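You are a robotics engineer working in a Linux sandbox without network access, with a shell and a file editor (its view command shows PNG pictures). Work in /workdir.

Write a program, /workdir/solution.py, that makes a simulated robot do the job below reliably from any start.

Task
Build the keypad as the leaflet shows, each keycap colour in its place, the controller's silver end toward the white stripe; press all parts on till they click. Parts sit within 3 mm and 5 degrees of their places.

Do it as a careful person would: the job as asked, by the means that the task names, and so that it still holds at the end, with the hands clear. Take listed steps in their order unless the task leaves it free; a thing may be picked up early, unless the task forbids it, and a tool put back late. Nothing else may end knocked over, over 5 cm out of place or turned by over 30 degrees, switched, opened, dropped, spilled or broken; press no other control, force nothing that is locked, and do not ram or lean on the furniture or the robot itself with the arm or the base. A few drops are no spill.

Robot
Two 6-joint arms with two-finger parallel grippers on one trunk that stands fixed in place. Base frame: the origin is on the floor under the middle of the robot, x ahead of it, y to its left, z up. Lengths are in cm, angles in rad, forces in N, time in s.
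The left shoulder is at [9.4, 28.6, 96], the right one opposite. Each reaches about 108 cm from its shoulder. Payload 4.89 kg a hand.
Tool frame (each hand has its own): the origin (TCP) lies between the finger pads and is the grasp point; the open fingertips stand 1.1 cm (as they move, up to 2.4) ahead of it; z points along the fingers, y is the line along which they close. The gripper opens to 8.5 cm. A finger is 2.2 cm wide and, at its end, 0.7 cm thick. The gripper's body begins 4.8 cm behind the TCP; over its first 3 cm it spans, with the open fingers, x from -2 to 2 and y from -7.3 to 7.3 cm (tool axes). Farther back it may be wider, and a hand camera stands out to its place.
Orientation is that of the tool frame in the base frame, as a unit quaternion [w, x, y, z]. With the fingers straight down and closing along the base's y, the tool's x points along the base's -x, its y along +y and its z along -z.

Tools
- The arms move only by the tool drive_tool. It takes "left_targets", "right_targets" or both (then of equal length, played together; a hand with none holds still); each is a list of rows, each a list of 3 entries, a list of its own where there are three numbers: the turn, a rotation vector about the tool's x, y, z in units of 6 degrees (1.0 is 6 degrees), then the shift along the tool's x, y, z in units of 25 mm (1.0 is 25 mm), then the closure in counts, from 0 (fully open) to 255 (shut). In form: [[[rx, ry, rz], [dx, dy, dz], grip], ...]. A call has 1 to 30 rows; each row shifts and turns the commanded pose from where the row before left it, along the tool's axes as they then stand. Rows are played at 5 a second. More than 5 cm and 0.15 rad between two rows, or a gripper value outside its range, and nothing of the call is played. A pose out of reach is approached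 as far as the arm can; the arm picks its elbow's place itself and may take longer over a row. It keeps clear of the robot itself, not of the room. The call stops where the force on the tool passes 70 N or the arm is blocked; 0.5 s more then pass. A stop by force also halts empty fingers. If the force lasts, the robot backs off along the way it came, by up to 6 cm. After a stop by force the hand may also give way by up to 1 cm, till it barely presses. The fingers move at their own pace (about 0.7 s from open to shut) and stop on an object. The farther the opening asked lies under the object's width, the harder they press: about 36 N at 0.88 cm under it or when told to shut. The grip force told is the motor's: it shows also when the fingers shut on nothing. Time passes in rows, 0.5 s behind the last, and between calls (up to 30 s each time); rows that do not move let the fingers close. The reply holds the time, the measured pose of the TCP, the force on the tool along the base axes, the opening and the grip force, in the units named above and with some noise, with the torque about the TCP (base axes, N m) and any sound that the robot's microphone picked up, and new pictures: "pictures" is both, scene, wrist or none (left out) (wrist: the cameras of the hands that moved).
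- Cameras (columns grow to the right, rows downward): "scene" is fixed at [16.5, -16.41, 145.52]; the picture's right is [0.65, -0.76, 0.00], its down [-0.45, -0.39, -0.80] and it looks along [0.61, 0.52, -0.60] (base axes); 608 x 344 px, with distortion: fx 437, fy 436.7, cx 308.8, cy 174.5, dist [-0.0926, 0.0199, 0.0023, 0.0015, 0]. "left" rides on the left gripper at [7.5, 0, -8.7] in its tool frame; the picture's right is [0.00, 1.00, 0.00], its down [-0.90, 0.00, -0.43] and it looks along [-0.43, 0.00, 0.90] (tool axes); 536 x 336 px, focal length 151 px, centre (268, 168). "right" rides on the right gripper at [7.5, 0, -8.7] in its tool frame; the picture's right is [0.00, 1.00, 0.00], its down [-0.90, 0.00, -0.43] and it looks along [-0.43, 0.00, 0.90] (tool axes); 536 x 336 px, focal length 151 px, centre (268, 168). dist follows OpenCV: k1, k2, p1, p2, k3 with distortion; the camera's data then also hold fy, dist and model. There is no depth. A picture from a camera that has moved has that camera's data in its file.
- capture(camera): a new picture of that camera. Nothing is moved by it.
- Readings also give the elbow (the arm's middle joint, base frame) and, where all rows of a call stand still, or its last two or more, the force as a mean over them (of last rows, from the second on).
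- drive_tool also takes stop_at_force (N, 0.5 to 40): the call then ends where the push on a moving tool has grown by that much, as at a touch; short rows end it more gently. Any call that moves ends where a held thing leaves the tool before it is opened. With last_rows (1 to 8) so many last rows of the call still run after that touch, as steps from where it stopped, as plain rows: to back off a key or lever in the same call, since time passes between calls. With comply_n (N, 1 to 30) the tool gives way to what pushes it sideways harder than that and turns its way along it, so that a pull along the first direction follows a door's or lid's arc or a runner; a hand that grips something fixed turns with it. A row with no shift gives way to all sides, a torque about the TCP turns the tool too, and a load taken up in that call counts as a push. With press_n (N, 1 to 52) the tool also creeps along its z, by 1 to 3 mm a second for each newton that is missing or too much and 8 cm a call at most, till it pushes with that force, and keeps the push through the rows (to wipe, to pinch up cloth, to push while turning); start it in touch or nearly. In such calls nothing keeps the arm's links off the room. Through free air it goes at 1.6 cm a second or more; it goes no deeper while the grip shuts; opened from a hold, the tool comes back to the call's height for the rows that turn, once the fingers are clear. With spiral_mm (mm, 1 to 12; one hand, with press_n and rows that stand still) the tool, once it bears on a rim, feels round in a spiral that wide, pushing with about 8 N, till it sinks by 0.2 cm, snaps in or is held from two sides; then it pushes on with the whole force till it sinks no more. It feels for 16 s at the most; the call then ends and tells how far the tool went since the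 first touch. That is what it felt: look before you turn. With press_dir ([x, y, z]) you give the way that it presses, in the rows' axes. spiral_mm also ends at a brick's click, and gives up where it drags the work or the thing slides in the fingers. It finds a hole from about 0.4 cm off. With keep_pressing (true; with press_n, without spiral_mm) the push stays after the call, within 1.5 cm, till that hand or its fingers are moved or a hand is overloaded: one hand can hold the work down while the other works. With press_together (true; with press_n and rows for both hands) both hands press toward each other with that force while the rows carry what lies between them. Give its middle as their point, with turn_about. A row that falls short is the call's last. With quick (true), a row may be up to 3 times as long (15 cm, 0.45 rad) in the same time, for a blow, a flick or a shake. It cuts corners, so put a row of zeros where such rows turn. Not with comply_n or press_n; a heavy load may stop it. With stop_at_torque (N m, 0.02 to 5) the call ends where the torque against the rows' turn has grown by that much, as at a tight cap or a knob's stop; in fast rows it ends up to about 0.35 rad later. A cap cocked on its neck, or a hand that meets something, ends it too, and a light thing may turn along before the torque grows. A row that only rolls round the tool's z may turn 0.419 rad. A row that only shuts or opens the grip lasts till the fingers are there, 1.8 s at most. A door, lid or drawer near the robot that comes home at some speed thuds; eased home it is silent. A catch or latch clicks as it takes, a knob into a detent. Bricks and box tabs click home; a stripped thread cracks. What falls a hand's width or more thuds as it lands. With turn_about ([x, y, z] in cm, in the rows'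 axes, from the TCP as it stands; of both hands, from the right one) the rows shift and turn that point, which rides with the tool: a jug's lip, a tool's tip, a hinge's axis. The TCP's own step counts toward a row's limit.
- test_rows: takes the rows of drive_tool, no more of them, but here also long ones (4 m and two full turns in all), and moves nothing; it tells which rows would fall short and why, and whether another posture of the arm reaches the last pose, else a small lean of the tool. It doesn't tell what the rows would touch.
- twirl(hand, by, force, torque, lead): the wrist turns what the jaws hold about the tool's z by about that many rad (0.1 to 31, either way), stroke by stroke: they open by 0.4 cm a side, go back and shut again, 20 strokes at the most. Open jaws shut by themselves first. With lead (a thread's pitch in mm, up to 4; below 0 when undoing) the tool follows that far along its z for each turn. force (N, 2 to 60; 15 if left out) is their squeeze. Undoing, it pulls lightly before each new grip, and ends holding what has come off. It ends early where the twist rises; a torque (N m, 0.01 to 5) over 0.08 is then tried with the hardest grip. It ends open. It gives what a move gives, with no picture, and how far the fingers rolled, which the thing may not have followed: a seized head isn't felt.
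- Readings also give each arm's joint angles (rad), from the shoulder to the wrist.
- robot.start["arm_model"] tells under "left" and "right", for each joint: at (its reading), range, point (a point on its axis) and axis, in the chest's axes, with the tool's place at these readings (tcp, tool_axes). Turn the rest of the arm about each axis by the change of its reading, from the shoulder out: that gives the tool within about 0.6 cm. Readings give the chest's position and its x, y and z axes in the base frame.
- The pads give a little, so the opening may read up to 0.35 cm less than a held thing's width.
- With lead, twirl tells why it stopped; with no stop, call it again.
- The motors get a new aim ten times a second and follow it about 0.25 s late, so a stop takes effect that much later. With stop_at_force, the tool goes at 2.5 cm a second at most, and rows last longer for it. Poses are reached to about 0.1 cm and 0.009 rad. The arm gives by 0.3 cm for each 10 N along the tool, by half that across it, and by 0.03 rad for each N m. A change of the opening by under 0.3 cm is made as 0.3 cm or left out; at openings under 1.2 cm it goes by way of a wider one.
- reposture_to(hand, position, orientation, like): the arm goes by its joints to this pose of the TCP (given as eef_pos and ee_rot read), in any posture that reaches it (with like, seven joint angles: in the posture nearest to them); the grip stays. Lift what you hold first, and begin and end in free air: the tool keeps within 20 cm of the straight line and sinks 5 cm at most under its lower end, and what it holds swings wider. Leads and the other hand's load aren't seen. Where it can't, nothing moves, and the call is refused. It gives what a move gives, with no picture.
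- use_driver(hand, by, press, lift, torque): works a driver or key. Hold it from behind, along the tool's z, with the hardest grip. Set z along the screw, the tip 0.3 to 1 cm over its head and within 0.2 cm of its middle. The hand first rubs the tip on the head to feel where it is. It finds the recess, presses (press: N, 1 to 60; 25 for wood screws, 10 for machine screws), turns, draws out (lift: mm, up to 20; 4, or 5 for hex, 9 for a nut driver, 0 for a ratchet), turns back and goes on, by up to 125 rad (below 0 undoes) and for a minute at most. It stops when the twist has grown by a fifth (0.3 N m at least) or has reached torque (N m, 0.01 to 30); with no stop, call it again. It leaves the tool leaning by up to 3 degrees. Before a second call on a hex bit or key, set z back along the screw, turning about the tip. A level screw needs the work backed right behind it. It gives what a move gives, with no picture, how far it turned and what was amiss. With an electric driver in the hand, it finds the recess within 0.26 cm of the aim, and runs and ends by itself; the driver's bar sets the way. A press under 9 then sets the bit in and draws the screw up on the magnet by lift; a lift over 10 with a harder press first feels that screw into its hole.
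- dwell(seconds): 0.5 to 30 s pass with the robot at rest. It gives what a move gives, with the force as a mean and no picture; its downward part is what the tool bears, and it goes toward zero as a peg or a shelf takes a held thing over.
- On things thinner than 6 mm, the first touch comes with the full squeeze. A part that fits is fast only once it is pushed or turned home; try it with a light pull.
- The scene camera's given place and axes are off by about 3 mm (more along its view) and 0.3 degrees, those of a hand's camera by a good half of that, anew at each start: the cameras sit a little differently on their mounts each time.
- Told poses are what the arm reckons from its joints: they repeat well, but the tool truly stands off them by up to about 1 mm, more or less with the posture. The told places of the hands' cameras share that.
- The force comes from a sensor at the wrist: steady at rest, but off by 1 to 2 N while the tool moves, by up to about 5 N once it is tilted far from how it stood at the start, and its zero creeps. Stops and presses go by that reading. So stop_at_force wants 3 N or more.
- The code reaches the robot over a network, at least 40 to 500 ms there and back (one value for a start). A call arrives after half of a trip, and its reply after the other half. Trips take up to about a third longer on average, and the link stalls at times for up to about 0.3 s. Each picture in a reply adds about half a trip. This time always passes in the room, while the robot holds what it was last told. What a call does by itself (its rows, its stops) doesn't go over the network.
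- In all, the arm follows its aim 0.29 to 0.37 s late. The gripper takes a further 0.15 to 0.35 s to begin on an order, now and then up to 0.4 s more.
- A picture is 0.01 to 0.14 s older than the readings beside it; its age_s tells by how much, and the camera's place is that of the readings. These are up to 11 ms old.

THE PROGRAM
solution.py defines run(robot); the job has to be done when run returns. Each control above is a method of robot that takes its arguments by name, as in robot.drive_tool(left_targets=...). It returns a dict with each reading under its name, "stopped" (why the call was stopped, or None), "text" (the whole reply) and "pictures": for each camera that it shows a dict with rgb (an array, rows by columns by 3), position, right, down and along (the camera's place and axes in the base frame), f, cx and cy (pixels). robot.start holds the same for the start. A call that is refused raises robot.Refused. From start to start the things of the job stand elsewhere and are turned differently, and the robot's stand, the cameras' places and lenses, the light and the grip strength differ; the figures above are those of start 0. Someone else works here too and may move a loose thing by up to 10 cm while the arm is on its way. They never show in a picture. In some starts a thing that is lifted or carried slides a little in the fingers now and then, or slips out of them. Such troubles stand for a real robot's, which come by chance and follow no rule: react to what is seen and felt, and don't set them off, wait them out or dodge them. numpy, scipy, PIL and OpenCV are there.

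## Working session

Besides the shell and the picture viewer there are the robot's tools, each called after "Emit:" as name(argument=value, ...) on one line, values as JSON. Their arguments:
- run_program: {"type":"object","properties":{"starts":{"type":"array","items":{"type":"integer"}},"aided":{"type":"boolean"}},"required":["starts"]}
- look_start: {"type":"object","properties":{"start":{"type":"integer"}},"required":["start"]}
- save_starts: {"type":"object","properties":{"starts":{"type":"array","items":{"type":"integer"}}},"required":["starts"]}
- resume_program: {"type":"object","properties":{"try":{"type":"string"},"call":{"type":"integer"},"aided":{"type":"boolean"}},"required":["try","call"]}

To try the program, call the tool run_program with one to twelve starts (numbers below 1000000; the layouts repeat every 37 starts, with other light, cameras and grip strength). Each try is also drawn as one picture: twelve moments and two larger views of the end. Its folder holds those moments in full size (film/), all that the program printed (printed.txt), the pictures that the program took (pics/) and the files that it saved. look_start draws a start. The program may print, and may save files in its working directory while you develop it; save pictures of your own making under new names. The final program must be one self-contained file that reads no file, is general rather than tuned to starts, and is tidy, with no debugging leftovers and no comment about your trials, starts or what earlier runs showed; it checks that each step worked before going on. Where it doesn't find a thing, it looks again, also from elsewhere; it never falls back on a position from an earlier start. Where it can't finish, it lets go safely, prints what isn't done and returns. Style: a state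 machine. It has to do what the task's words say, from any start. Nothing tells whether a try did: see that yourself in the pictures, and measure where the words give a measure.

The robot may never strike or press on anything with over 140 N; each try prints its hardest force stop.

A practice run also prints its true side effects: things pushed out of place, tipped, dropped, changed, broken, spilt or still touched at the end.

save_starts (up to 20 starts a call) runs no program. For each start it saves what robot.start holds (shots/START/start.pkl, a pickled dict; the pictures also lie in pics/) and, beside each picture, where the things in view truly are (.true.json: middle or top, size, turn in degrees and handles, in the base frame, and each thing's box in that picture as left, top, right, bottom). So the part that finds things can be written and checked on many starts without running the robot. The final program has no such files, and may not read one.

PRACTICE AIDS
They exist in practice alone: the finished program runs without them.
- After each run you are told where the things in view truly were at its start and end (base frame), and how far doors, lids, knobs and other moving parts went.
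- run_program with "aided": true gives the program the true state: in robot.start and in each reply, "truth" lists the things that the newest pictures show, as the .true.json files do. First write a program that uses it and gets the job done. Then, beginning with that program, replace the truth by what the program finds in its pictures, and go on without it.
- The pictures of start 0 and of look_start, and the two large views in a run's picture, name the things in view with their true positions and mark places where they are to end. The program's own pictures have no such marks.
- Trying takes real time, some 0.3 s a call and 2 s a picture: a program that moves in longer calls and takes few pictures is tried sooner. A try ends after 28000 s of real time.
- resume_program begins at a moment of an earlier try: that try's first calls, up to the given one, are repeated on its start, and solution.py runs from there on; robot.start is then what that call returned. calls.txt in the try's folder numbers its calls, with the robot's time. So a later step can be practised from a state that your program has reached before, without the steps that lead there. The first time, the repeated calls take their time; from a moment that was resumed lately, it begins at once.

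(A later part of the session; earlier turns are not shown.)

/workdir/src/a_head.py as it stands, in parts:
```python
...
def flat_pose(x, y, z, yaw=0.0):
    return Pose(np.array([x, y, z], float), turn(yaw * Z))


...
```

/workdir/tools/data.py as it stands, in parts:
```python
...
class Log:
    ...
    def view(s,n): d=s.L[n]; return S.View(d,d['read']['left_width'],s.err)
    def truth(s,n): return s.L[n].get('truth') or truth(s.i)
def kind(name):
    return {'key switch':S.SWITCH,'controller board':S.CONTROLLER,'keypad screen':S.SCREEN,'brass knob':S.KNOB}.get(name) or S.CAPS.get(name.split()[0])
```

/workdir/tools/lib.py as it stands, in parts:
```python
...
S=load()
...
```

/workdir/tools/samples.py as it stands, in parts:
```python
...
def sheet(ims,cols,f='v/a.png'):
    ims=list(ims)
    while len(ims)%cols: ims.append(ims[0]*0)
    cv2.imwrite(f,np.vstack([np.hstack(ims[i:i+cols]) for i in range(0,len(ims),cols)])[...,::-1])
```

```bash
cd /workdir && cat src/a_head.py src/b_kit.py src/c_view.py
```

```text
"""Builds the eight-key pad with the left arm, guided by the left hand's camera.

Lengths are in cm and angles in rad. A part's own frame has its origin under
the middle of the upright part; the case's x runs away from the white stripe.
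"""
from dataclasses import dataclass, field
from functools import cached_property

import cv2
import numpy as np
from scipy.optimize import least_squares
from scipy.spatial.transform import Rotation

X, Y, Z = np.eye(3)
QUARTER = np.pi / 2


# ------------------------------------------------------------------ geometry

def turn(vector):
    return Rotation.from_rotvec(vector).as_matrix()


def wrap(angle, period=2 * np.pi):
    return (angle + period / 2) % period - period / 2


def heading(vector):
    return float(np.arctan2(vector[1], vector[0]))


def angle_between(a, b):
    return float(np.arccos(np.clip(a @ b, -1, 1)))


@dataclass(frozen=True)
class Pose:
    p: np.ndarray
    R: np.ndarray = field(default_factory=lambda: np.eye(3))

    def __matmul__(self, other):
        return Pose(self.p + self.R @ other.p, self.R @ other.R)

    def __call__(self, points):
        return np.asarray(points, float) @ self.R.T + self.p

    def inverse(self):
        return Pose(-self.R.T @ self.p, self.R.T)

    def shifted(self, by):
        return Pose(self.p + by, self.R)

    @property
    def yaw(self):
        return heading(self.R[:, 0])


def flat_pose(x, y, z, yaw=0.0):
    return Pose(np.array([x, y, z], float), turn(yaw * Z))


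def hand_axes(yaw, lean=0.0):
    """Fingers down. At yaw 0 the camera is on the robot's side; a lean over 0 lifts it."""
    return turn(yaw * Z) @ np.diag([-1.0, 1.0, -1.0]) @ turn(lean * Y)


def box_corners(xs, ys, zs):
    return np.array([(x, y, z) for x in xs for y in ys for z in zs], float)


# -------------------------------------------------------------------- the kit

# Colours as they look in a picture that is balanced so that lit wood is WOOD.
WOOD = np.array([145.0, 110.0, 76.0])
PAINT = {
    "red": (186, 55, 50), "orange": (226, 120, 37), "yellow": (224, 190, 43), "green": (55, 143, 67),
    "white": (214, 204, 188), "pink": (234, 135, 166), "purple": (125, 65, 165), "blue": (55, 95, 190),
    "cream": (201, 186, 159), "stem": (100, 52, 33), "black": (30, 30, 31), "brass": (175, 110, 45),
    "board": (42, 72, 155), "silver": (190, 186, 180), "case": (78, 81, 84), "teal": (50, 115, 110),
}


@dataclass(frozen=True)
class Solid:
    """A convex piece of a part: an outline at its foot joined to one at its top."""
    foot: np.ndarray
    top: np.ndarray
    colour: np.ndarray

    @cached_property
    def corners(self):
        return np.vstack([self.foot, self.top])

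    @cached_property
    def faces(self):
        """Corner indices of the sides and of the two ends, anticlockwise from outside."""
        n = len(self.top)
        ring = np.arange(n)
        return np.c_[ring, (ring + 1) % n, n + (ring + 1) % n, n + ring], np.array([n + ring, ring[::-1]])


def block(z0, z1, half0, half1, paint, x=0.0, y=0.0, shade=1.0):
    signs = np.array([(1, 1), (-1, 1), (-1, -1), (1, -1)])
    foot, top = (np.c_[signs * half + (x, y), np.full(4, z)] for half, z in ((half0, z0), (half1, z1)))
    return Solid(foot, top, shade * np.array(PAINT[paint]))


def drum(z0, z1, radius0, radius1, paint, shade=1.0):
    angles = np.arange(10) * np.pi / 5
    foot, top = (np.c_[r * np.cos(angles), r * np.sin(angles), np.full(10, z)] for r, z in ((radius0, z0), (radius1, z1)))
    return Solid(foot, top, shade * np.array(PAINT[paint]))


@dataclass(frozen=True, eq=False)
class Kind:
    name: str
    paint: str                       # the one that shows most
    solids: tuple                    # from its foot up
    period: float                    # the smallest turn about its z after which it looks the same
    tilts: tuple                     # degrees by which it can lie tilted, beside upright
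    grip_height: float               # of the fingertips over its foot
    seat: float                      # height of its foot over the case's, once it is home
    lead: float                      # how far over its seat it can first touch

    @cached_property
    def corners(self):
        return np.vstack([solid.corners for solid in self.solids])

    @cached_property
    def size(self):
        return np.ptp(self.corners, axis=0)

    @cached_property
    def middle(self):
        return self.size[2] / 2 * Z

    @cached_property
    def radius(self):
        return float(np.linalg.norm(self.corners - self.middle, axis=1).max())

    @cached_property
    def rests(self):
        """The ways it can lie on something flat, upright first."""
        axes = (X, Y) if self.period > QUARTER else (X,)
        return [np.eye(3)] + [turn(np.radians(tilt) * axis) for axis in axes for tilt in self.tilts
                              if axis is X or tilt < 180]

    def resting(self, x, y, floor, R):
        """Its pose when it lies on the floor with its middle over x, y."""
        return Pose(np.array([x, y, floor - (self.corners @ R[2]).min()]) - R @ self.middle * (1, 1, 0), R)


SWITCH = Kind("switch", "cream", (
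    block(0.0, 0.3, 0.19, 0.19, "black"),
    block(0.3, 0.8, 0.6, 0.69, "black"),
    block(0.8, 0.9, 0.78, 0.78, "cream"),
    block(0.9, 1.42, 0.75, 0.66, "cream"),
    block(1.42, 1.8, 0.31, 0.22, "stem"),
), QUARTER, (35, 72, 102, 140, 180), grip_height=0.99, seat=1.2, lead=0.8)
CAPS = {colour: Kind(f"{colour} keycap", colour, (
    block(-0.01, 0.0, 0.4, 0.4, colour, shade=0.4),
    block(0.0, 1.2, 0.89, 0.82, colour),
), QUARTER, (93, 180), grip_height=0.3, seat=2.68, lead=0.4)
    for colour in ("red", "orange", "yellow", "green", "white", "pink", "purple", "blue")}
CONTROLLER = Kind("controller", "board", (
    block(0.0, 0.62, (1.5, 0.12), (1.5, 0.12), "black", y=0.76),
    block(0.0, 0.62, (1.5, 0.12), (1.5, 0.12), "black", y=-0.76),
    block(0.62, 0.78, (1.69, 0.93), (1.69, 0.93), "board"),
    block(0.78, 0.88, 0.33, 0.33, "black", x=0.5),
    block(0.78, 1.2, (0.6, 0.65), (0.6, 0.65), "silver", x=-1.02),
), 4 * QUARTER, (90, -90, 180), grip_height=0.4, seat=2.25, lead=0.5)
SCREEN = Kind("screen", "white", (
    block(-0.01, 0.0, (2.2, 1.3), (2.2, 1.3), "white", shade=0.5),
    block(0.0, 1.9, (2.39, 1.49), (2.39, 1.49), "white"),
    block(1.9, 1.91, (1.87, 0.97), (1.87, 0.97), "black"),
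), 2 * QUARTER, (90, 180), grip_height=0.7, seat=2.0, lead=1.5)
KNOB = Kind("knob", "brass", (
    drum(-0.01, 0.0, 0.4, 0.4, "brass", shade=0.3),
    drum(0.0, 1.7, 1.06, 1.03, "brass"),
), 0.0, (90, 180), grip_height=0.4, seat=2.25, lead=1.2)
KINDS = (SWITCH, *CAPS.values(), CONTROLLER, SCREEN, KNOB)

CASE_HALF = np.array([6.8, 5.4])
CASE_TOP = 2.0
HOLE_HALF = 0.7
HOLES = [(x, y) for y in (3.8, -3.8) for x in (-3.3, -1.1, 1.1, 3.3)]
SHAFTS = [(-5.0, 0.0), (5.0, 0.0)]
STRIPE_X, STRIPE_HALF = -6.32, (0.2, 3.45)


@dataclass(frozen=True)
class Place:
    kind: Kind
    x: float
    y: float
    hand_yaw: float = 0.0            # in the case's frame: keeps the fingers off the neighbours

    @property
    def pose(self):
        return flat_pose(self.x, self.y, self.kind.seat)

    def __str__(self):
        return f"{self.kind.name} at ({self.x:+.1f}, {self.y:+.1f})"


# The leaflet's steps, in its order.
LEAFLET = (
    *(Place(SWITCH, x, y) for x, y in HOLES),
    *(Place(cap, x, y) for cap, (x, y) in zip(CAPS.values(), HOLES)),
    Place(CONTROLLER, 0.0, 0.0),
    Place(SCREEN, 0.0, 0.0, hand_yaw=QUARTER),
    *(Place(KNOB, x, y) for x, y in SHAFTS),
)

BENCH = ((52, 112), (-6, 96))        # x and y ranges that are searched


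# ------------------------------------------------------------------- pictures

CAMERA_MOUNT = Pose(np.array([7.5, 0.0, -8.7]), turn(-0.445 * Y) @ turn(QUARTER * Z))
TIP = 2.42


def chroma(rgb):
    logs = np.log(np.maximum(rgb, 0) + 6.0)
    return logs[..., ::2] - logs[..., 1:2]


class View:
    """A white-balanced picture from the hand's camera and the place it was taken from."""

    def __init__(self, picture, opening, mount_error):
        rgb = picture["rgb"].astype(np.float32)
        sharp = rgb @ np.float32((0.299, 0.587, 0.114))
        rgb += (cv2.GaussianBlur(sharp, (0, 0), 1.0) - sharp)[..., None]        # as soft as the camera's colours are
        woody = (np.linalg.norm(chroma(rgb) - chroma(WOOD), axis=2) < 0.25) & (rgb[..., 0] > 45)
        gain = np.ones(3, np.float32)
        if woody.sum() > 2000:
            wood = rgb[woody]
            gain = (WOOD / np.median(wood / wood[:, 1:2], axis=0) / np.median(wood[:, 1])).astype(np.float32)
        self.rgb, self.brightness = rgb * gain, sharp * gain[1]
        self.f = picture["f"]
        self.centre = np.array([picture["cx"], picture["cy"]]) - 0.5
        axes = np.array([picture["right"], picture["down"], picture["along"]]).T
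        self.told = Pose(np.array(picture["position"], float), Rotation.from_matrix(axes).as_matrix())
        self.tool = self.told @ CAMERA_MOUNT.inverse()
        self.opening = opening
        self.correct(mount_error)

    def correct(self, mount_error):
        self.camera = self.told @ Pose(mount_error[:3], turn(mount_error[3:]))

    def project(self, points):
        local = (points - self.camera.p) @ self.camera.R
        return self.centre + self.f * local[..., :2] / np.maximum(local[..., 2:], 0.5)

    def on_plane(self, pixels, z):
        flat = (np.asarray(pixels, float) - self.centre) / self.f
        rays = np.concatenate([flat, np.ones_like(flat[..., :1])], axis=-1) @ self.camera.R.T
        return self.camera.p + rays * (z - self.camera.p[2]) / np.minimum(rays[..., 2:], -0.05)

    def sample(self, image, points):
        """The image's values at a two-dimensional array of places; 0 outside of it."""
        pixels = self.project(points).astype(np.float32)
        return cv2.remap(image, pixels[..., 0], pixels[..., 1], cv2.INTER_LINEAR)

    def covered_by(self, bodies, margin=0):
        """Mask of the pixels that these convex bodies, each given by its corners, cover."""
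        mask = np.zeros(self.rgb.shape[:2], np.uint8)
        for corners in bodies:
            hull = cv2.convexHull(np.clip(self.project(corners), -2000, 2000).astype(np.float32))
            cv2.fillConvexPoly(mask, np.round(hull * 16).astype(np.int32), 1, shift=4)
        if margin:
            mask = cv2.dilate(mask, cv2.getStructuringElement(cv2.MORPH_ELLIPSE, (2 * margin + 1,) * 2))
        return mask > 0

    @cached_property
    def own_hand(self):
        gap = self.opening / 2
        bodies = [box_corners((-2.2, 2.6), (-4.0, 4.0), (-7.5, -4.7))]
        for side in (-1, 1):
            pad = box_corners((-1.12, 1.12), (side * (gap - 0.03), side * (gap + 0.75)), (-1.5, TIP))
            back = box_corners((-0.8, 0.8), (side * gap, side * (gap + 1.5)), (-1.5, 0.6))
            link = box_corners((-1.3, 1.3), (side * (gap + 0.5), side * (gap + 2.9)), (-2.6, -1.7))
            root = box_corners((-1.6, 1.6), (side * 1.2, side * (5.6 + 0.3 * gap)), (-7.0, -5.4))
            inner = box_corners((-1.9, 1.9), (side * (gap - 0.05), side * (gap + 1.2)), (-2.8, -1.4))
            bodies += [pad, back, np.vstack([link, root]), np.vstack([inner, root])]
        return self.covered_by([self.tool(body) for body in bodies], margin=1)

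    @cached_property
    def chroma(self):
        return chroma(self.rgb)

    def coloured_like(self, colour, margin):
        return np.linalg.norm(self.chroma - chroma(np.float32(colour)), axis=2) < margin

    @cached_property
    def wood(self):
        return self.coloured_like(WOOD, 0.14)

    @cached_property
    def case_grey(self):
        return self.coloured_like(PAINT["case"], 0.13) & (self.rgb[..., 1] > 45) & (self.rgb[..., 1] < 150)

    @cached_property
    def black(self):
        return self.coloured_like(PAINT["black"], 0.4) & (self.rgb[..., 1] < 58)

    @cached_property
    def light(self):
        """How bright the wood nearby is, as a share of its usual brightness."""
        wood = (self.wood & ~self.own_hand).astype(np.float32)
        lit, weight = (cv2.GaussianBlur(image, (0, 0), 6) + 0.01 for image in (wood * self.rgb[..., 1] / WOOD[1], wood))
        return (lit / weight).astype(np.float32)

    @cached_property
    def greyness(self):
        """Nought on wood, whether it is lit or in shade."""
        return self.rgb[..., 2] - self.rgb[..., 0] * np.float32(WOOD[2] / WOOD[0])
```

```bash
cd /workdir && cat src/d_case.py src/e_parts.py src/f_arm.py
```

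```text
# ----------------------------------------------------------- finding the case

CASE_AGREEMENT = 0.65


def rectangle_edges(centre, half, inset, length=1.1):
    """Short pieces of a rectangle's sides, each as (middle, outward normal, half its length)."""
    pieces = []
    for axis, normal in ((0, X), (0, -X), (1, Y), (1, -Y)):
        reach = half[1 - axis] - inset
        count = int(round(2 * reach / length))
        for i in range(count):
            along = (i + 0.5) / count * 2 * reach - reach
            pieces.append((centre + normal * half[axis] + np.cross(Z, normal) * along, normal, reach / count))
    return pieces


def case_edges(view, case, hidden, reach):
    """Finds the case's edges within reach (px) of where its pose puts them.

    Gives for each piece of edge that was seen its middle in the case's frame, its
    pixel and its normal in the picture, and the number of pieces that were looked for.
    """
    outline = rectangle_edges(CASE_TOP * Z, CASE_HALF, 0.7)
    holes = [piece for x, y in HOLES for piece in rectangle_edges(np.array([x, y, CASE_TOP]), (HOLE_HALF,) * 2, 0.25)]
    stripe = rectangle_edges(np.array([STRIPE_X, 0, CASE_TOP]), STRIPE_HALF, 0.3)
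    steps = np.arange(-reach - 1.5, reach + 1.6, 0.5)
    found, looked_for = [], 0
    for pieces, image, sign in ((outline, view.greyness, -1), (holes, view.brightness, 1), (stripe, view.brightness, -1)):
        middle, normal, half = (np.array(column) for column in zip(*pieces))
        spread = np.cross(Z, normal)[:, None] * (half[:, None] * np.linspace(-0.8, 0.8, 5))[..., None]
        line = view.project(case(middle[:, None] + spread))
        across = (line[:, -1] - line[:, 0]) @ [[0, -1], [1, 0]]
        across /= np.linalg.norm(across, axis=1, keepdims=True) + 1e-9
        outward = view.project(case(middle + 0.1 * normal)) - line[:, 2]
        across *= np.sign((across * outward).sum(axis=1))[:, None]
        grid = (line[:, :, None] + across[:, None, None] * steps[:, None]).astype(np.float32)
        columns, rows = grid[..., 0].reshape(len(pieces), -1), grid[..., 1].reshape(len(pieces), -1)
        clear = cv2.remap((~hidden).astype(np.uint8), columns, rows, cv2.INTER_NEAREST).reshape(grid.shape[:3])
        profile = cv2.remap(image, columns, rows, cv2.INTER_CUBIC).reshape(grid.shape[:3]).mean(axis=1)
        slope = sign * (profile[:, 4:] + profile[:, 3:-1] - profile[:, 1:-3] - profile[:, :-4]) / 2
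        for i in np.flatnonzero(clear[:, :, np.abs(steps) <= 2].all(axis=(1, 2))):
            looked_for += 1
            k = int(np.argmax(slope[i]))
            if 0 < k < slope.shape[1] - 1 and slope[i, k] > 3.5:
                before, peak, after = slope[i, k - 1:k + 2]
                offset = steps[k + 2] + 0.25 * (before - after) / (before - 2 * peak + after - 1e-9)
                found.append(np.r_[middle[i], line[i, 2] + across[i] * offset, across[i]])
    return np.reshape(found, (-1, 7)), looked_for


def edge_misfit(view, case, edges):
    return ((view.project(case(edges[:, :3])) - edges[:, 3:5]) * edges[:, 5:]).sum(axis=1)


def refine_case(view, case, hidden, reaches=(5, 3, 2), free_height=False):
    """Fits the case's pose to its edges. Gives the pose and the share of edges that agree."""
    share, z = 0.0, case.p[2]

    def pose(values):
        return flat_pose(values[0], values[1], values[3] if free_height else z, values[2])

    for reach in reaches:
        edges, looked_for = case_edges(view, case, hidden, reach)
        if len(edges) < 10:
            return case, 0.0
        fit = least_squares(lambda values: edge_misfit(view, pose(values), edges),
                            [*case.p[:2], case.yaw, case.p[2]][:4 if free_height else 3],
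                            loss="cauchy", f_scale=0.15 * reach, max_nfev=30)
        case = pose(fit.x)
        normals = edges[np.abs(fit.fun) < 0.8, 5:]
        held_both_ways = np.linalg.eigvalsh(normals.T @ normals)[0] > 2.5
        share = len(normals) / max(looked_for, 20) if held_both_ways else 0.0
    return case, share


def stripe_contrast(view, case, hidden):
    """How much brighter the stripe's place is than the top beside it; None if it is hidden."""
    ys = np.linspace(-3.0, 3.0, 13)
    places = case([[(x, y, CASE_TOP) for y in ys] for x in (STRIPE_X, STRIPE_X + 0.65)])
    clear = view.sample((~hidden).astype(np.float32), places).min(axis=0) > 0.9
    stripe, beside = view.sample(view.brightness, places)
    return float(np.median((stripe / (beside + 1))[clear])) if clear.sum() >= 4 else None


def search_case(view, bench_z, hides, free_height=False):
    """Looks for the case anywhere in the view; None if it isn't there.

    hides(pose) gives the pixels in which a case with that pose would be hidden.
    """
    scale, size = 3.0, 59
    xs, ys = (np.arange(low, high, 1 / scale) for low, high in BENCH)
    grid = np.stack([*np.meshgrid(xs, ys), np.full((len(ys), len(xs)), bench_z + CASE_TOP)], axis=-1)
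    top_view = view.sample((view.case_grey.astype(np.float32) - view.wood) * ~view.own_hand, grid)
    local = np.stack([*np.meshgrid(*[(np.arange(size) - size // 2) / scale] * 2), np.zeros((size, size))], axis=-1)
    yaws, scores = np.arange(0, np.pi, np.pi / 30), []
    for yaw in yaws:
        beyond = (np.abs(local @ turn(yaw * Z))[..., :2] - CASE_HALF).max(axis=2)
        pattern = np.select([beyond < -1.2, beyond < 0, beyond < 1.2], [0.4, 1.0, -1.0]).astype(np.float32)
        scores.append(cv2.filter2D(top_view, -1, pattern, borderType=cv2.BORDER_CONSTANT))
    scores = np.array(scores)
    for _ in range(5):
        k, row, column = np.unravel_index(np.argmax(scores), scores.shape)
        scores[np.abs(wrap(yaws - yaws[k], np.pi)) < 0.15, max(row - 5, 0):row + 6, max(column - 5, 0):column + 6] = -np.inf
        for yaw in (yaws[k], yaws[k] + np.pi):
            guess = flat_pose(xs[column], ys[row], bench_z, yaw)
            case, share = refine_case(view, guess, hides(guess), (5, 3, 2, 2), free_height)
            if share > CASE_AGREEMENT and (stripe_contrast(view, case, hides(case)) or 0) > 1.25:
                return case
    return None


def calibrate(views, case):
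    """Fits the camera's mounting error and the case's pose to views of the case from several sides.

    Gives the error, the pose, and the share of edges that agree in the worst view.
    """
    error, z, spread = np.zeros(6), case.p[2], np.repeat([0.25, 0.005], 3)
    for reach in (7, 4, 2, 2):
        for view in views:
            view.correct(error)
        seen = [case_edges(view, case, view.own_hand, reach) for view in views]

        def misfits(values):
            for view in views:
                view.correct(values[:6])
            pose = flat_pose(values[6], values[7], z, values[8])
            return [edge_misfit(view, pose, edges) for view, (edges, _) in zip(views, seen)]

        fit = least_squares(lambda v: np.concatenate(misfits(v) + [0.3 * v[:6] / spread]),
                            np.r_[error, case.p[:2], case.yaw], loss="soft_l1", f_scale=0.15 * reach, x_scale="jac")
        error, case = fit.x[:6], flat_pose(fit.x[6], fit.x[7], z, fit.x[8])
    shares = [(np.abs(misfit) < 0.8).sum() / max(count, 20) for misfit, (_, count) in zip(misfits(fit.x), seen)]
    return error, case, min(shares)


@dataclass
class Keypad:
    """The case and what has been mounted on it."""
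    pose: Pose
    mounted: list = field(default_factory=list)

    def hides(self, view, pose=None, extra=()):
        """The pixels taken by the hand, the mounted parts and these further bodies."""
        bodies = [((pose or self.pose) @ place.pose)(place.kind.corners) for place in self.mounted]
        return view.own_hand | view.covered_by([*bodies, *extra], margin=2)

    def markings(self, view):
        """The pixels taken by the case's own light or coloured features, and by its outline."""
        shapes = [box_corners((STRIPE_X - 0.2, STRIPE_X + 0.2), (-3.5, 3.5), (CASE_TOP,)),
                  *(box_corners((x - 0.4, x + 0.4), (-0.4, 0.4), (CASE_TOP, 3.4)) for x, _ in SHAFTS)]
        return view.covered_by([self.pose(shape) for shape in shapes], margin=1)

    def holds(self, point, margin=0.0):
        return bool((np.abs(self.pose.inverse()(point))[:2] < CASE_HALF + margin).all())

    def follow(self, view, extra=()):
        """Brings the pose up to date from this view. Says whether the case was seen."""
        pose, share = refine_case(view, self.pose, self.hides(view, extra=extra))
        if share < CASE_AGREEMENT:
            pose = search_case(view, self.pose.p[2], lambda guess: self.hides(view, guess, extra))
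        if pose is not None:
            self.pose = pose
        return pose is not None


# ---------------------------------------------------------- finding the parts

BLUR = 1.35
COLOUR_NOISE = 5.0


def coverage(polygons, pixels):
    """How much of each pixel each polygon covers. The polygons are convex, with an even number of corners."""
    edges = np.roll(polygons, -1, axis=1) - polygons
    inward = edges[..., ::-1] * np.float32((1, -1)) / (BLUR * np.linalg.norm(edges, axis=2, keepdims=True) + 1e-9)
    inside = np.tanh(inward @ pixels - (inward * polygons).sum(axis=2, keepdims=True))
    half = polygons.shape[1] // 2
    return np.maximum(inside[:, :half] + inside[:, half:], 0).prod(axis=1) / 2 ** half


def softened(misfit):
    """Shrinks large colour misfits, so that what the model doesn't hold has little say."""
    size = (misfit ** 2).sum(axis=1, keepdims=True) / 16 + 1e-9
    return misfit * np.sqrt(np.log1p(size) / size)


class Patch:
    """The pixels round a spot, as their departure from the ground there. Shade on the ground counts little."""

    def __init__(self, view, spot, radius, hidden=None):
        self.view = view
        centre = view.project(spot)
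        reach = np.linalg.norm(view.project(spot + radius * np.eye(3)) - centre, axis=1).max() + 3
        hidden = view.own_hand if hidden is None else hidden
        low = np.maximum(centre - reach, 0).astype(int)
        rows, columns = np.nonzero(~hidden[low[1]:max(int(centre[1] + reach) + 1, 0), low[0]:max(int(centre[0] + reach) + 1, 0)])
        pixels = np.c_[columns, rows] + low
        distance = np.linalg.norm(pixels - centre, axis=1)
        pixels, distance = pixels[distance < reach], distance[distance < reach]
        self.share_seen = len(pixels) / (np.pi * reach ** 2)
        if self.share_seen < 0.3:
            return
        rgb = view.rgb[pixels[:, 1], pixels[:, 0]]
        rim = rgb[distance > reach - 3]
        ground = rim[np.argsort(np.abs(rim - np.median(rim, axis=0)).sum(axis=1))[:len(rim) // 2 + 1]].mean(axis=0)
        along = np.outer(ground, ground) / (ground @ ground + 1e-9)
        self.weights = (np.eye(3) - along) / COLOUR_NOISE + along / (COLOUR_NOISE + 0.15 * np.linalg.norm(ground))
        self.pixels = pixels.T.astype(np.float32)
        self.ground = ground @ self.weights
        self.seen = (rgb - ground) @ self.weights
        self.light = float(view.light[pixels[:, 1], pixels[:, 0]].mean())
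        self.unexplained = float((softened(self.seen) ** 2).sum())

    def draw(self, kind, pose):
        """Each visible face's share of each pixel, and the colour it should have."""
        eye = pose.inverse()(self.view.camera.p)
        free = np.ones(self.pixels.shape[1], np.float32)
        shares, colours = [], []
        for solid in (kind.solids[::-1] if eye[2] > kind.middle[2] else kind.solids):
            corners = pose(solid.corners)
            outline = self.view.project(corners).astype(np.float32)
            covered = 0.0
            for faces in solid.faces:
                normals = np.cross(corners[faces[:, 1]] - corners[faces[:, 0]], corners[faces[:, 2]] - corners[faces[:, 1]])
                normals /= np.linalg.norm(normals, axis=1, keepdims=True)
                visible = ((self.view.camera.p - corners[faces[:, 0]]) * normals).sum(axis=1) > 0
                share = coverage(outline[faces[visible]], self.pixels)
                covered = covered + share.sum(axis=0)
                shares.append(share * free)
                colours.append(np.outer(0.7 + 0.3 * normals[visible, 2], self.light * solid.colour))
            free = free * np.maximum(1 - covered, 0)
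        return np.vstack(shares), np.vstack(colours)

    def misfit(self, kind, pose):
        """What is left of the patch after taking away the part, with each face as bright as fits best."""
        shares, colours = self.draw(kind, pose)
        colours = colours @ self.weights
        left = self.seen + np.outer(shares.sum(axis=0), self.ground) - shares.T @ colours
        stiffness = np.diag(8 + 4 * shares.sum(axis=1))
        change = np.linalg.solve(shares @ shares.T * (colours @ colours.T) + stiffness, (shares @ left * colours).sum(axis=1))
        return softened(left - shares.T @ (np.clip(change, -0.55, 0.6)[:, None] * colours)).ravel()


@dataclass
class Sighting:
    kind: Kind
    pose: Pose
    cost: float = np.inf
    share: float = 0.0

    @property
    def middle(self):
        return self.pose(self.kind.middle)

    @property
    def tilt(self):
        return angle_between(self.pose.R[:, 2], Z)


def fit_part(patches, kind, pose, rounds, free_height=False):
    """Slides and turns the part till it explains the patches best."""
    def moved(pose, step):
        middle, spin = pose(kind.middle), turn(step[2] / kind.radius * Z)
        return Pose(middle + spin @ (pose.p - middle) + (step[0], step[1], step[3] if free_height else 0), spin @ pose.R)

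    def misfit(pose):
        return np.concatenate([patch.misfit(kind, pose) for patch in patches])

    left = misfit(pose)
    for _ in range(rounds):
        slopes = np.array([misfit(moved(pose, nudge)) - left for nudge in 0.02 * np.eye(4 if free_height else 3)]) / 0.02
        stiffness = slopes @ slopes.T
        step = -np.linalg.solve(stiffness + (0.01 * stiffness[0, 0] + 1) * np.eye(len(slopes)), slopes @ left)
        tries = [moved(pose, step * min(stretch, 0.5 / (np.abs(step).max() + 1e-9))) for stretch in (1, 2.5)]
        lefts = [misfit(tried) for tried in tries]
        best = int(np.argmin([each @ each for each in lefts]))
        if lefts[best] @ lefts[best] >= left @ left:
            break
        pose, left = tries[best], lefts[best]
        if np.abs(step).max() < 0.004:
            break
    cost = float(left @ left)
    return Sighting(kind, pose, cost, 1 - cost / sum(patch.unexplained for patch in patches))


def guesses(kind, spot, floor):
    """Poses to start a fit from: each way the kind can lie, turned in steps."""
    for rest in kind.rests:
        period = kind.period if abs(rest[2, 2]) > 0.99 else 4 * QUARTER
        for yaw in np.arange(0, max(period, 0.1), np.pi / 5):
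            yield kind.resting(spot[0], spot[1], floor, turn(yaw * Z) @ rest)


def identify(patches, spot, floor, kinds):
    """The kind of part, and its pose, that explain the patches best."""
    fits = [fit_part(patches[:1], kind, pose, 1) for kind in kinds for pose in guesses(kind, spot, floor)]
    for keep, rounds in ((10, 2), (3, 8)):
        fits = [fit_part(patches, fit.kind, fit.pose, rounds, len(patches) > 1)
                for fit in sorted(fits, key=lambda fit: fit.cost)[:keep]]
    return min(fits, key=lambda fit: fit.cost)


# -------------------------------------------------------------------- the arm

ROW_TURN, ROW_SHIFT = np.radians(6), 2.5


def counts(opening):
    return int(np.clip(round((8.52 - opening) / 0.0333), 0, 255))


class Arm:
    """Moves the left hand through poses given in the base frame."""

    def __init__(self, robot):
        self.robot = robot
        self.reading = robot.start
        self.aim = self.pose
        self.grip = counts(self.opening)

    @property
    def pose(self):
        w, *xyz = self.reading["left_ee_rot"]
        return Pose(np.array(self.reading["left_eef_pos"], float), Rotation.from_quat([*xyz, w]).as_matrix())

    @property
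    def opening(self):
        return self.reading["left_width"]

    def rows_to(self, start, end, step):
        spin = Rotation.from_matrix(start.R.T @ end.R).as_rotvec()
        count = int(np.ceil(max(np.linalg.norm(end.p - start.p) / step, np.linalg.norm(spin) / 0.14, 1)))
        return [[(spin / count / ROW_TURN).tolist(),
                 ((end.p - start.p) @ start.R @ turn(spin * i / count) / count / ROW_SHIFT).tolist(), self.grip]
                for i in range(count)]

    def rest(self, count):
        return [[[0, 0, 0], [0, 0, 0], self.grip]] * count

    def play(self, rows, **options):
        for i in range(0, len(rows), 30):
            self.reading = self.robot.drive_tool(left_targets=rows[i:i + 30], **options)
            if self.reading["stopped"]:
                break
        return self.reading["stopped"]

    def move(self, *poses, step=4.5, settle=1, **options):
        """Goes through the poses on straight lines. Gives why it stopped short, if it did."""
        rows = [row for a, b in zip((self.aim, *poses), poses) for row in self.rows_to(a, b, step)]
        stopped = self.play(rows + self.rest(settle), **options)
        goal, now = poses[-1], self.pose
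        lag = Rotation.from_matrix(goal.R.T @ now.R).as_rotvec()
        share = 1.0 if stopped or np.linalg.norm(now.p - goal.p) > 0.4 else 0.3
        self.aim = Pose(goal.p + share * (now.p - goal.p), goal.R @ turn(share * lag))
        return stopped

    def set_opening(self, opening):
        self.grip = counts(opening)
        self.play(self.rest(1))

    def press(self, force, rows, **options):
        stopped = self.play(self.rest(rows), press_n=force, **options)
        self.aim = self.pose
        return stopped
```

```bash
cd /workdir && cat tools/lib.py tools/data.py tools/samples.py tools/mk.py tools/t8.py; cat exp/common.py; cat exp/e4.py
```

```text
import glob,types,sys,pickle
sys.path.insert(0,'/workdir/tools')
def load():
    m=types.ModuleType('S'); sys.modules['S']=m
    exec(compile(''.join(open(f).read() for f in sorted(glob.glob('/workdir/src/*.py'))),'S','exec'),m.__dict__); return m
S=load()
def views(path,err=None):
    import numpy as np
    return {d['name']:S.View(d,d['read']['left_width'],np.zeros(6) if err is None else err) for d in pickle.load(open(path,'rb')) if d['cam']=='left'}
"""cached calibration and access to logs"""
from lib import *; from tr import *; import numpy as np,os,time,cv2
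np.set_printoptions(precision=3,suppress=True,linewidth=170)
RUNS={i:f'runs/007_start{i}/log.pkl' for i in [0,1,2,3,4,5,6,7,8,9,10,36]}; RUNS.update({i:f'runs/010_start{i}/log.pkl' for i in range(11,19)})
CAL=pickle.load(open('v/cal.pkl','rb')) if os.path.exists('v/cal.pkl') else {}
class Log:
    def __init__(s,i): s.L={d['name']:d for d in pickle.load(open(RUNS[i],'rb'))}; s.i=i; s.err=CAL[i][0] if i in CAL else np.zeros(6)
    def view(s,n): d=s.L[n]; return S.View(d,d['read']['left_width'],s.err)
    def truth(s,n): return s.L[n].get('truth') or truth(s.i)
def kind(name):
    return {'key switch':S.SWITCH,'controller board':S.CONTROLLER,'keypad screen':S.SCREEN,'brass knob':S.KNOB}.get(name) or S.CAPS.get(name.split()[0])
"""close looks with truth: list of (start, name, kind, truth thing)"""
from data import *
def samples(starts=None):
    for i in starts or RUNS:
        G=Log(i)
        for n in G.L:
            if not n.startswith('near'): continue
            v=G.view(n); T=[t for t in G.truth(n) if kind(t['name'])]
            t=min(T,key=lambda t:np.hypot(*(v.tool.p[:2]-t['centre'][:2])))
            if np.hypot(*(v.tool.p[:2]-t['centre'][:2]))<0.5: yield i,n,v,kind(t['name']),t
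def show(patch,k,pose,z=6):
    px=patch.pixels.T.astype(int); lo=px.min(0); sz=np.ptp(px,axis=0).max()+1; Wi=np.linalg.inv(patch.weights)
    left=patch.misfit(k,pose).reshape(-1,3); sh,col=patch.draw(k,pose); g=patch.ground@Wi
    out=[]
    for vals in ((patch.seen@Wi)+g, sh.T@col+np.outer(1-sh.sum(0),g), np.repeat(np.linalg.norm(left,axis=1,keepdims=True)*30,3,1)):
        im=np.zeros((sz,sz,3),np.uint8); im[px[:,1]-lo[1],px[:,0]-lo[0]]=np.clip(vals,0,255); out.append(cv2.resize(im,(130,130),interpolation=0))
    return np.hstack(out)
def sheet(ims,cols,f='v/a.png'):
    ims=list(ims)
    while len(ims)%cols: ims.append(ims[0]*0)
    cv2.imwrite(f,np.vstack([np.hstack(ims[i:i+cols]) for i in range(0,len(ims),cols)])[...,::-1])
"""mk.py test.py [src files prefixes]: builds solution.py from src + test script"""
import sys,glob
src=''.join(open(f).read() for f in sorted(glob.glob('/workdir/src/*.py')))
if len(sys.argv)>1: src+='\n\n'+open(sys.argv[1]).read()
open('/workdir/solution.py','w').write(src)
from samples import *
import dataclasses
from scipy.optimize import least_squares
b=S.block
def sw(p): return dataclasses.replace(S.SWITCH,solids=(b(0.0, 0.3, 0.19, 0.19, "black"), b(0.3, 0.8, 0.6, 0.69, "black"), b(0.8, 0.9, p[0], p[0], "cream"),b(0.9, 1.42, p[1], p[2], "cream"), b(1.42, 1.8, p[3], p[4], "stem",shade=p[5])))
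def cap(p,k): c=k.name.split()[0]; return dataclasses.replace(k,solids=(k.solids[0],b(0,1.2,p[0],p[1],c)))
def ctl(p): return dataclasses.replace(S.CONTROLLER,solids=(b(0.0, p[0], (1.5, 0.12), (1.5, 0.12), "black", y=0.76), b(0.0, p[0], (1.5, 0.12), (1.5, 0.12), "black", y=-0.76),b(p[0], p[0]+.16, (p[1], p[2]), (p[1], p[2]), "board"), b(p[0]+.16, p[0]+.26, p[3], p[3], "black", x=p[4]),b(p[0]+.16, 1.2, (p[5], p[6]), (p[5], p[6]), "silver", x=p[7])))
def scr(p): return dataclasses.replace(S.SCREEN,solids=(S.SCREEN.solids[0],b(0.0, 1.9, p[:2], p[2:4], "white"),b(1.9, 1.91, p[4:6], p[4:6], "black")))
D={}
for i,n,v,k,t in samples():
    if t['tilt'] or t['foot_top_z'][0]>74.1: continue
    p=S.Patch(v,np.array(t['centre']),k.radius); f=S.fit_part([p],k,S.flat_pose(*t['centre'][:2],74,np.radians(t['yaw'])),8); p.view=type('V',(),{})(); p.view.camera=v.camera; p.view.centre=v.centre; p.view.f=v.f; p.view.project=lambda q,s=p.view:S.View.project(s,q)
    D.setdefault('cap' if 'cap' in k.name else k.name,[]).append([p,k,f.pose])
for key,mk,p0 in [('switch',lambda p,k:sw(p),[.78,.72,.65,.3,.3,1]),('cap',cap,[.9,.8]),('controller',lambda p,k:ctl(p),[.6,1.7,.95,.33,.5,.6,.58,-1.05]),('screen',lambda p,k:scr(p),[2.4,1.5,2.4,1.5,1.95,1.0])]:
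    d=D[key][::2 if len(D[key])>30 else 1]; x=np.r_[p0,1.5]
    for it in range(3):
        def res(x):
            S.BLUR=x[-1]; return np.concatenate([p.misfit(mk(x[:-1],k),pose) for p,k,pose in d])
        r=least_squares(res,x,diff_step=0.01,max_nfev=6); x=r.x; S.BLUR=x[-1]
        for e in d: e[2]=S.fit_part([e[0]],mk(x[:-1],e[1]),e[2],4).pose
    print(key,x,r.cost)
import pickle
np.set_printoptions(precision=3,suppress=True,linewidth=200)
LOG=[]
def snap(arm,name):
    r=arm.robot.capture(camera='left'); d=dict(r['pictures']['left']); d['name']=name; d['cam']='left'
    d['read']={k:v for k,v in arm.reading.items() if k not in('pictures','text')}; d['truth']=r.get('truth'); LOG.append(d); return d
def say(arm,tag,full=False):
    r=arm.reading
    print(tag,arm.pose.p,'F',r['left_contact_force'],'w',r['left_width'],r['left_finger_force'],'t',r['clock'],(r['stopped'] or '')[:22],r.get('heard'))
    if full: print(r['text']); print([k for k in r])
def save(): pickle.dump(LOG,open('log.pkl','wb'))
def near(d,name,p):
    ts=[t for t in (d['truth'] or []) if t['name']==name]
    if not ts: return None
    t=min(ts,key=lambda t:np.hypot(t['centre'][0]-p[0],t['centre'][1]-p[1])); return t['centre'],t['yaw'],t['tilt']
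def run(robot):
    arm=Arm(robot); T=robot.start['truth']; F=open('note.txt','w')
    def P(*a): print(*a,file=F,flush=True)
    def getcase(d):
        ct=[t for t in d['truth'] if t['name']=='keypad case'][0]
        return flat_pose(*ct['centre'][:2],74,np.radians(ct['yaw']))
    case=getcase(robot.start)
    sw=[t for t in T if t['name']=='key switch']; caps=[t for t in T if 'cap' in t['name']]
    def do(t,h,yaw,gy,xy,z,w,tag,hover=1.0):
        nonlocal case
        arm.grip=counts(w+1.4)
        p=np.array([*t['centre'][:2],74+h+TIP]); R=hand_axes(yaw)
        arm.move(Pose(p+6*Z,R)); arm.move(Pose(p,R),step=2); arm.set_opening(0)
        arm.move(Pose(p+6*Z,R),step=3)
        q=case([*xy,z+h+TIP]); R=hand_axes(gy)
        arm.move(Pose(q+5*Z,R),Pose(q+(hover+.1)*Z,R)); arm.move(Pose(q+hover*Z,R))
        t0=arm.reading['clock']
        arm.press(25,3,spiral_mm=5); r=arm.reading; P(tag,'end',arm.pose.p-q,round(r['clock']-t0,1),r['left_contact_force'],r.get('heard'),r['stopped'],[l for l in r['text'].split('\n') if not l.startswith(('left','right','chest','clock','heard','stopped'))])
        arm.set_opening(w+0.9);  arm.move(Pose(q+5*Z,R)); d=snap(arm,f'after{tag}'); case=getcase(d); n=near(d,t['name'],q); P('  ',n and (case.inverse()(n[0]),n[2]),case.p,np.degrees(case.yaw))
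    gy=wrap(case.yaw,np.pi)
    offs=[(0.25,0),(0,0.25),(-0.2,-0.2),(0.35,0.1),(0,0),(-0.15,0.3),(0.15,-0.1)]
    for k,t in enumerate(sw[:7]):
        do(t,0.95,wrap(np.radians(t['yaw']),QUARTER),gy,np.add(HOLES[k],offs[k]),1.2,1.5,f'sw{k} {offs[k]}')
    for k,t in enumerate(caps):
        do(t,0.3,wrap(np.radians(t['yaw']),QUARTER),gy,np.add(HOLES[k],offs[k]),2.7,1.8,f'cap{k} {offs[k]}')
    t=[t for t in T if 'contr' in t['name']][0]; y=np.radians(t['yaw']); yaw=wrap(y,np.pi)
    do(t,0.5,yaw,wrap(yaw+case.yaw-y),(0.25,0.15),2.3,1.9,'ctl')
    t=[t for t in T if 'screen' in t['name']][0]; y=np.radians(t['yaw'])+QUARTER; yaw=wrap(y,np.pi)
    do(t,0.7,yaw,wrap(case.yaw+QUARTER,np.pi),(0.1,0.3),2.0,4.8,'scr',2.0)
    do(dict(name='brass knob',centre=[68.9,15.3]),0.5,0,gy,(5.0,0.0),2.5,1.8,'knob',1.5)
    save()
```

View /workdir/start0/pics/000_scene.png

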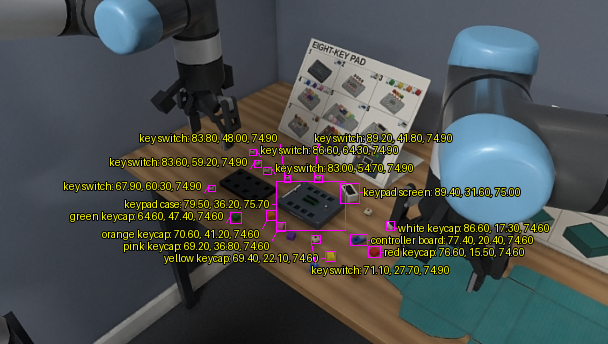

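```bash
cd /workdir && cat > tools/t9.py <<'E'
from samples import *
i=int(sys.argv[1]); G=Log(i)
ims=[np.clip(G.view(n).rgb,0,255).astype(np.uint8) for n in ['sv0','sv1','sv2','sv3','sv4','sv5']]
sheet(ims,3)
E
python tools/t9.py 4; cat tools/tr.py; cat exp/e3.py
```

```text
import json,pickle,numpy as np,collections
def truth(i):
    out=[]
    for c in ('scene','left','right'):
        for t in json.load(open(f'/workdir/shots/{i}/pics/000_{c}.true.json'))['things']:
            if not any(o['name']==t['name'] and o.get('centre')==t.get('centre') for o in out): out.append(t)
    return out
def start(i): return pickle.load(open(f'/workdir/shots/{i}/start.pkl','rb'))
def run(robot):
    arm=Arm(robot); T=robot.start['truth']; F=open('note.txt','w')
    def P(*a): print(*a,file=F,flush=True)
    def st(): r=arm.reading; return f"{arm.pose.p} w{r['left_width']} {r['left_finger_force']} t{r['clock']} {(r['stopped'] or '')[:150 if 'force on the tool changed' not in (r['stopped'] or '') else 7]} {r.get('heard')}"
    arm.grip=255
    arm.move(Pose(np.array([70,42,102.]),hand_axes(0))); snap(arm,'high')
    for i,(a,b) in enumerate([(74,64),(74,42),(74,20),(89,22),(90,42),(89,62)]):
        arm.move(Pose(np.array([a,b,89.]),hand_axes(0))); d=snap(arm,f'sv{i}')
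    def getcase(d):
        ct=[t for t in d['truth'] if t['name']=='keypad case'][0]
        return flat_pose(*ct['centre'][:2],74,np.radians(ct['yaw']))
    case=getcase(d); c=case.p
    arm.move(Pose(c+15*Z,hand_axes(0)))
    for i,yaw in enumerate([-1.5,0,1.5]):
        arm.move(Pose(c+8*Z+3*turn(yaw*Z)@X*(c[0]<88 or i!=1),hand_axes(yaw))); d=snap(arm,f'cal{i}')
    case=getcase(d)
    ok=lambda t:np.hypot(t['centre'][0]-6,t['centre'][1]-42)<91 and not t['tilt'] and t['centre'][0]<95
    sw=[t for t in T if t['name']=='key switch' and ok(t)]; caps=[t for t in T if 'cap' in t['name'] and ok(t)]
    def rel(d,t,p):
        n=near(d,t['name'],p)
        if n is None: return None
        tool=arm.pose; return f"{tool.inverse()(n[0]).round(2)} yaw {np.degrees(wrap(np.radians(n[1])-tool.yaw,QUARTER)):.0f} tilt {n[2]}"
    def do(t,h,period,dy,xy,z,w,tag,hover=1.0):
        nonlocal case
        arm.grip=counts(w+1.4)
        ce,y=t['centre'],t['yaw']
        for _ in range(2):
            yaw=wrap(np.radians(y)+dy,period); p=np.array([*ce[:2],74+h+TIP]); R=hand_axes(yaw)
            arm.move(Pose(p*(1,1,0)+84*Z,R),Pose(p*(1,1,0)+80.5*Z,R)); d=snap(arm,'near'+tag); n=near(d,t['name'],ce)
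            if n is None: P(tag,'gone'); return False
            if np.hypot(*np.subtract(n[0],ce)[:2])<0.3: break
            P(tag,'moved',ce,n); ce,y=n[0],n[1]
        case=getcase(d); gy=wrap(case.yaw+dy,np.pi)
        if 'contr' in t['name']: gy=wrap(yaw+case.yaw-np.radians(y))
        arm.move(Pose(p,R),step=2); arm.set_opening(0); d=snap(arm,'grip'+tag); P(tag,'grip',rel(d,t,p),st())
        s=arm.move(Pose(p+6*Z,R),step=3); d=snap(arm,'lift'+tag); P('   lift',rel(d,t,p),st())
        q=case([*xy,z+h+TIP]); R=hand_axes(gy)
        s=s or arm.move(Pose(q*(1,1,0)+84*Z,R),Pose(q+(hover+.1)*Z,R)); d=snap(arm,f'hover{tag}'); P('   hovr',rel(d,t,arm.pose.p),st())
        if s or arm.opening<w-0.4: arm.move(Pose(arm.pose.p*(1,1,0)+84*Z,arm.aim.R)); snap(arm,'lost'+tag); return False
        c2=getcase(d)
        if np.linalg.norm(c2.p-case.p)>0.3: P('   case moved',case.p,c2.p); case=c2; R=hand_axes(wrap(case.yaw+dy,np.pi) if 'contr' not in t['name'] else wrap(yaw+case.yaw-np.radians(y))); q=case([*xy,z+h+TIP]); arm.move(Pose(arm.pose.p*(1,1,0)+84*Z,arm.aim.R),Pose(q*(1,1,0)+84*Z,R))
        arm.move(Pose(q+hover*Z,R)); arm.move(Pose(q-1.0*Z,R),step=0.2,stop_at_force=4); a=arm.pose.p[2]-q[2]; h0=arm.reading.get('heard')
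        arm.press(25,10); P(f'   press touch {a:.2f} {h0} end {arm.pose.p-q}',st(),arm.reading['left_contact_force']); good=arm.reading.get('heard')=='snap' or h0=='snap'
        arm.set_opening(w+0.9);  arm.move(Pose(q*(1,1,0)+84*Z,R)); d=snap(arm,f'after{tag}'); n=near(d,t['name'],q); P('   seat',n and (getcase(d).inverse()(n[0])-(*xy,0),n[2]))
        return good
    done=[]
    for k,t in enumerate(sw):
        if do(t,0.95,QUARTER,0,HOLES[k],1.2,1.5,f'sw{k}'): done.append(k)
    for k,t in zip(done,caps): do(t,0.3,QUARTER,0,HOLES[k],2.7,1.8,f'cap{k}')
    for t in T:
        if 'contr' in t['name'] and ok(t): do(t,0.5,np.pi,0,(0,0),2.3,1.9,'ctl')
    for t in T:
        if 'screen' in t['name'] and ok(t): do(t,0.7,np.pi,QUARTER,(0,0),2.0,4.8,'scr',2.0)
    save()
```

View /workdir/v/a.png

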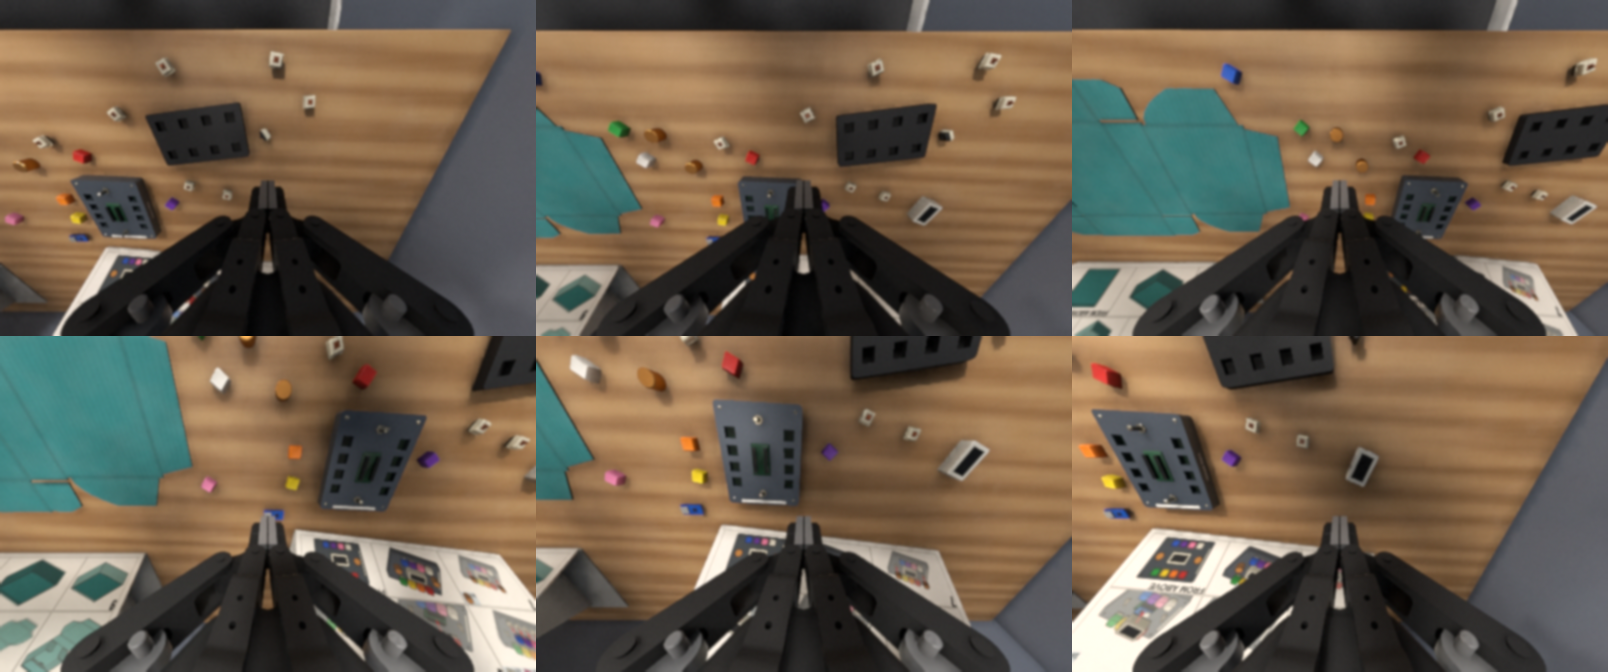

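```bash
cd /workdir && cat > tools/t10.py <<'E'
from data import *
names=collections.Counter()
for i in range(37):
    T=truth(i)
    for t in T: names[t['name']]+=1
print(names)
for t in truth(4):
    if not kind(t['name']): print(t)
for i in range(37):
    T=truth(i); c=[t for t in T if t['name']=='keypad case'][0]
    P=S.flat_pose(*c['centre'][:2],74,np.radians(c['yaw']))
    r=max(np.hypot(*(P([p.x,p.y,0])[:2]-(6,42))) for p in S.LEAFLET)
    print(i,c['centre'][:2],c['yaw'],round(r,1),end=' | ')
E
python tools/t10.py
```

```text
Counter({'key switch': 259, 'keypad case': 37, 'controller board': 37, 'keypad screen': 37, 'red keycap': 37, 'orange keycap': 37, 'yellow keycap': 37, 'green keycap': 37, 'white keycap': 37, 'pink keycap': 37})
{'name': 'keypad case', 'centre': [86.3, 36.0, 75.7], 'size': [13.6, 10.8, 3.4], 'yaw': 177.0, 'tilt': 0, 'foot_top_z': [74.0, 77.4], 'box': [283, 118, 339, 182]}
0 [79.5, 36.2] -90.0 77.8 | 1 [72.1, 34.3] -5.0 71.5 | 2 [78.9, 36.0] -89.0 77.3 | 3 [79.2, 35.2] -87.0 77.8 | 4 [86.3, 36.0] 177.0 85.5 | 5 [80.7, 31.2] 100.0 80.1 | 6 [79.7, 31.3] -87.0 78.9 | 7 [87.3, 37.2] -87.0 85.6 | 8 [75.8, 38.9] -178.0 74.9 | 9 [79.1, 35.8] -95.0 77.2 | 10 [84.2, 37.3] -75.0 83.0 | 11 [79.5, 36.2] -90.0 77.8 | 12 [80.0, 41.3] -92.0 78.0 | 13 [80.5, 33.8] -93.0 79.0 | 14 [70.8, 36.1] 105.0 69.8 | 15 [90.1, 35.3] -108.0 88.9 | 16 [78.6, 32.3] 91.0 77.5 | 17 [77.9, 31.7] -91.0 76.9 | 18 [86.2, 33.9] 1.0 85.6 | 19 [78.6, 37.9] 166.0 77.6 | 20 [77.7, 33.5] -8.0 77.2 | 21 [80.2, 35.3] -84.0 78.9 | 22 [79.5, 36.2] -90.0 77.8 | 23 [80.5, 35.9] 92.0 79.0 | 24 [79.5, 36.2] -90.0 77.8 | 25 [79.9, 49.5] 3.0 79.3 | 26 [80.0, 34.9] -94.0 78.3 | 27 [80.6, 35.5] -93.0 78.9 | 28 [79.5, 48.1] -90.0 77.9 | 29 [78.1, 33.2] 97.0 77.2 | 30 [79.5, 35.6] -88.0 78.0 | 31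 [82.5, 38.0] -89.0 80.7 | 32 [78.9, 37.7] -88.0 77.2 | 33 [82.3, 37.4] -81.0 80.9 | 34 [78.1, 35.5] -91.0 76.5 | 35 [76.7, 35.5] -7.0 76.0 | 36 [75.7, 34.4] 151.0 74.7 | 
```

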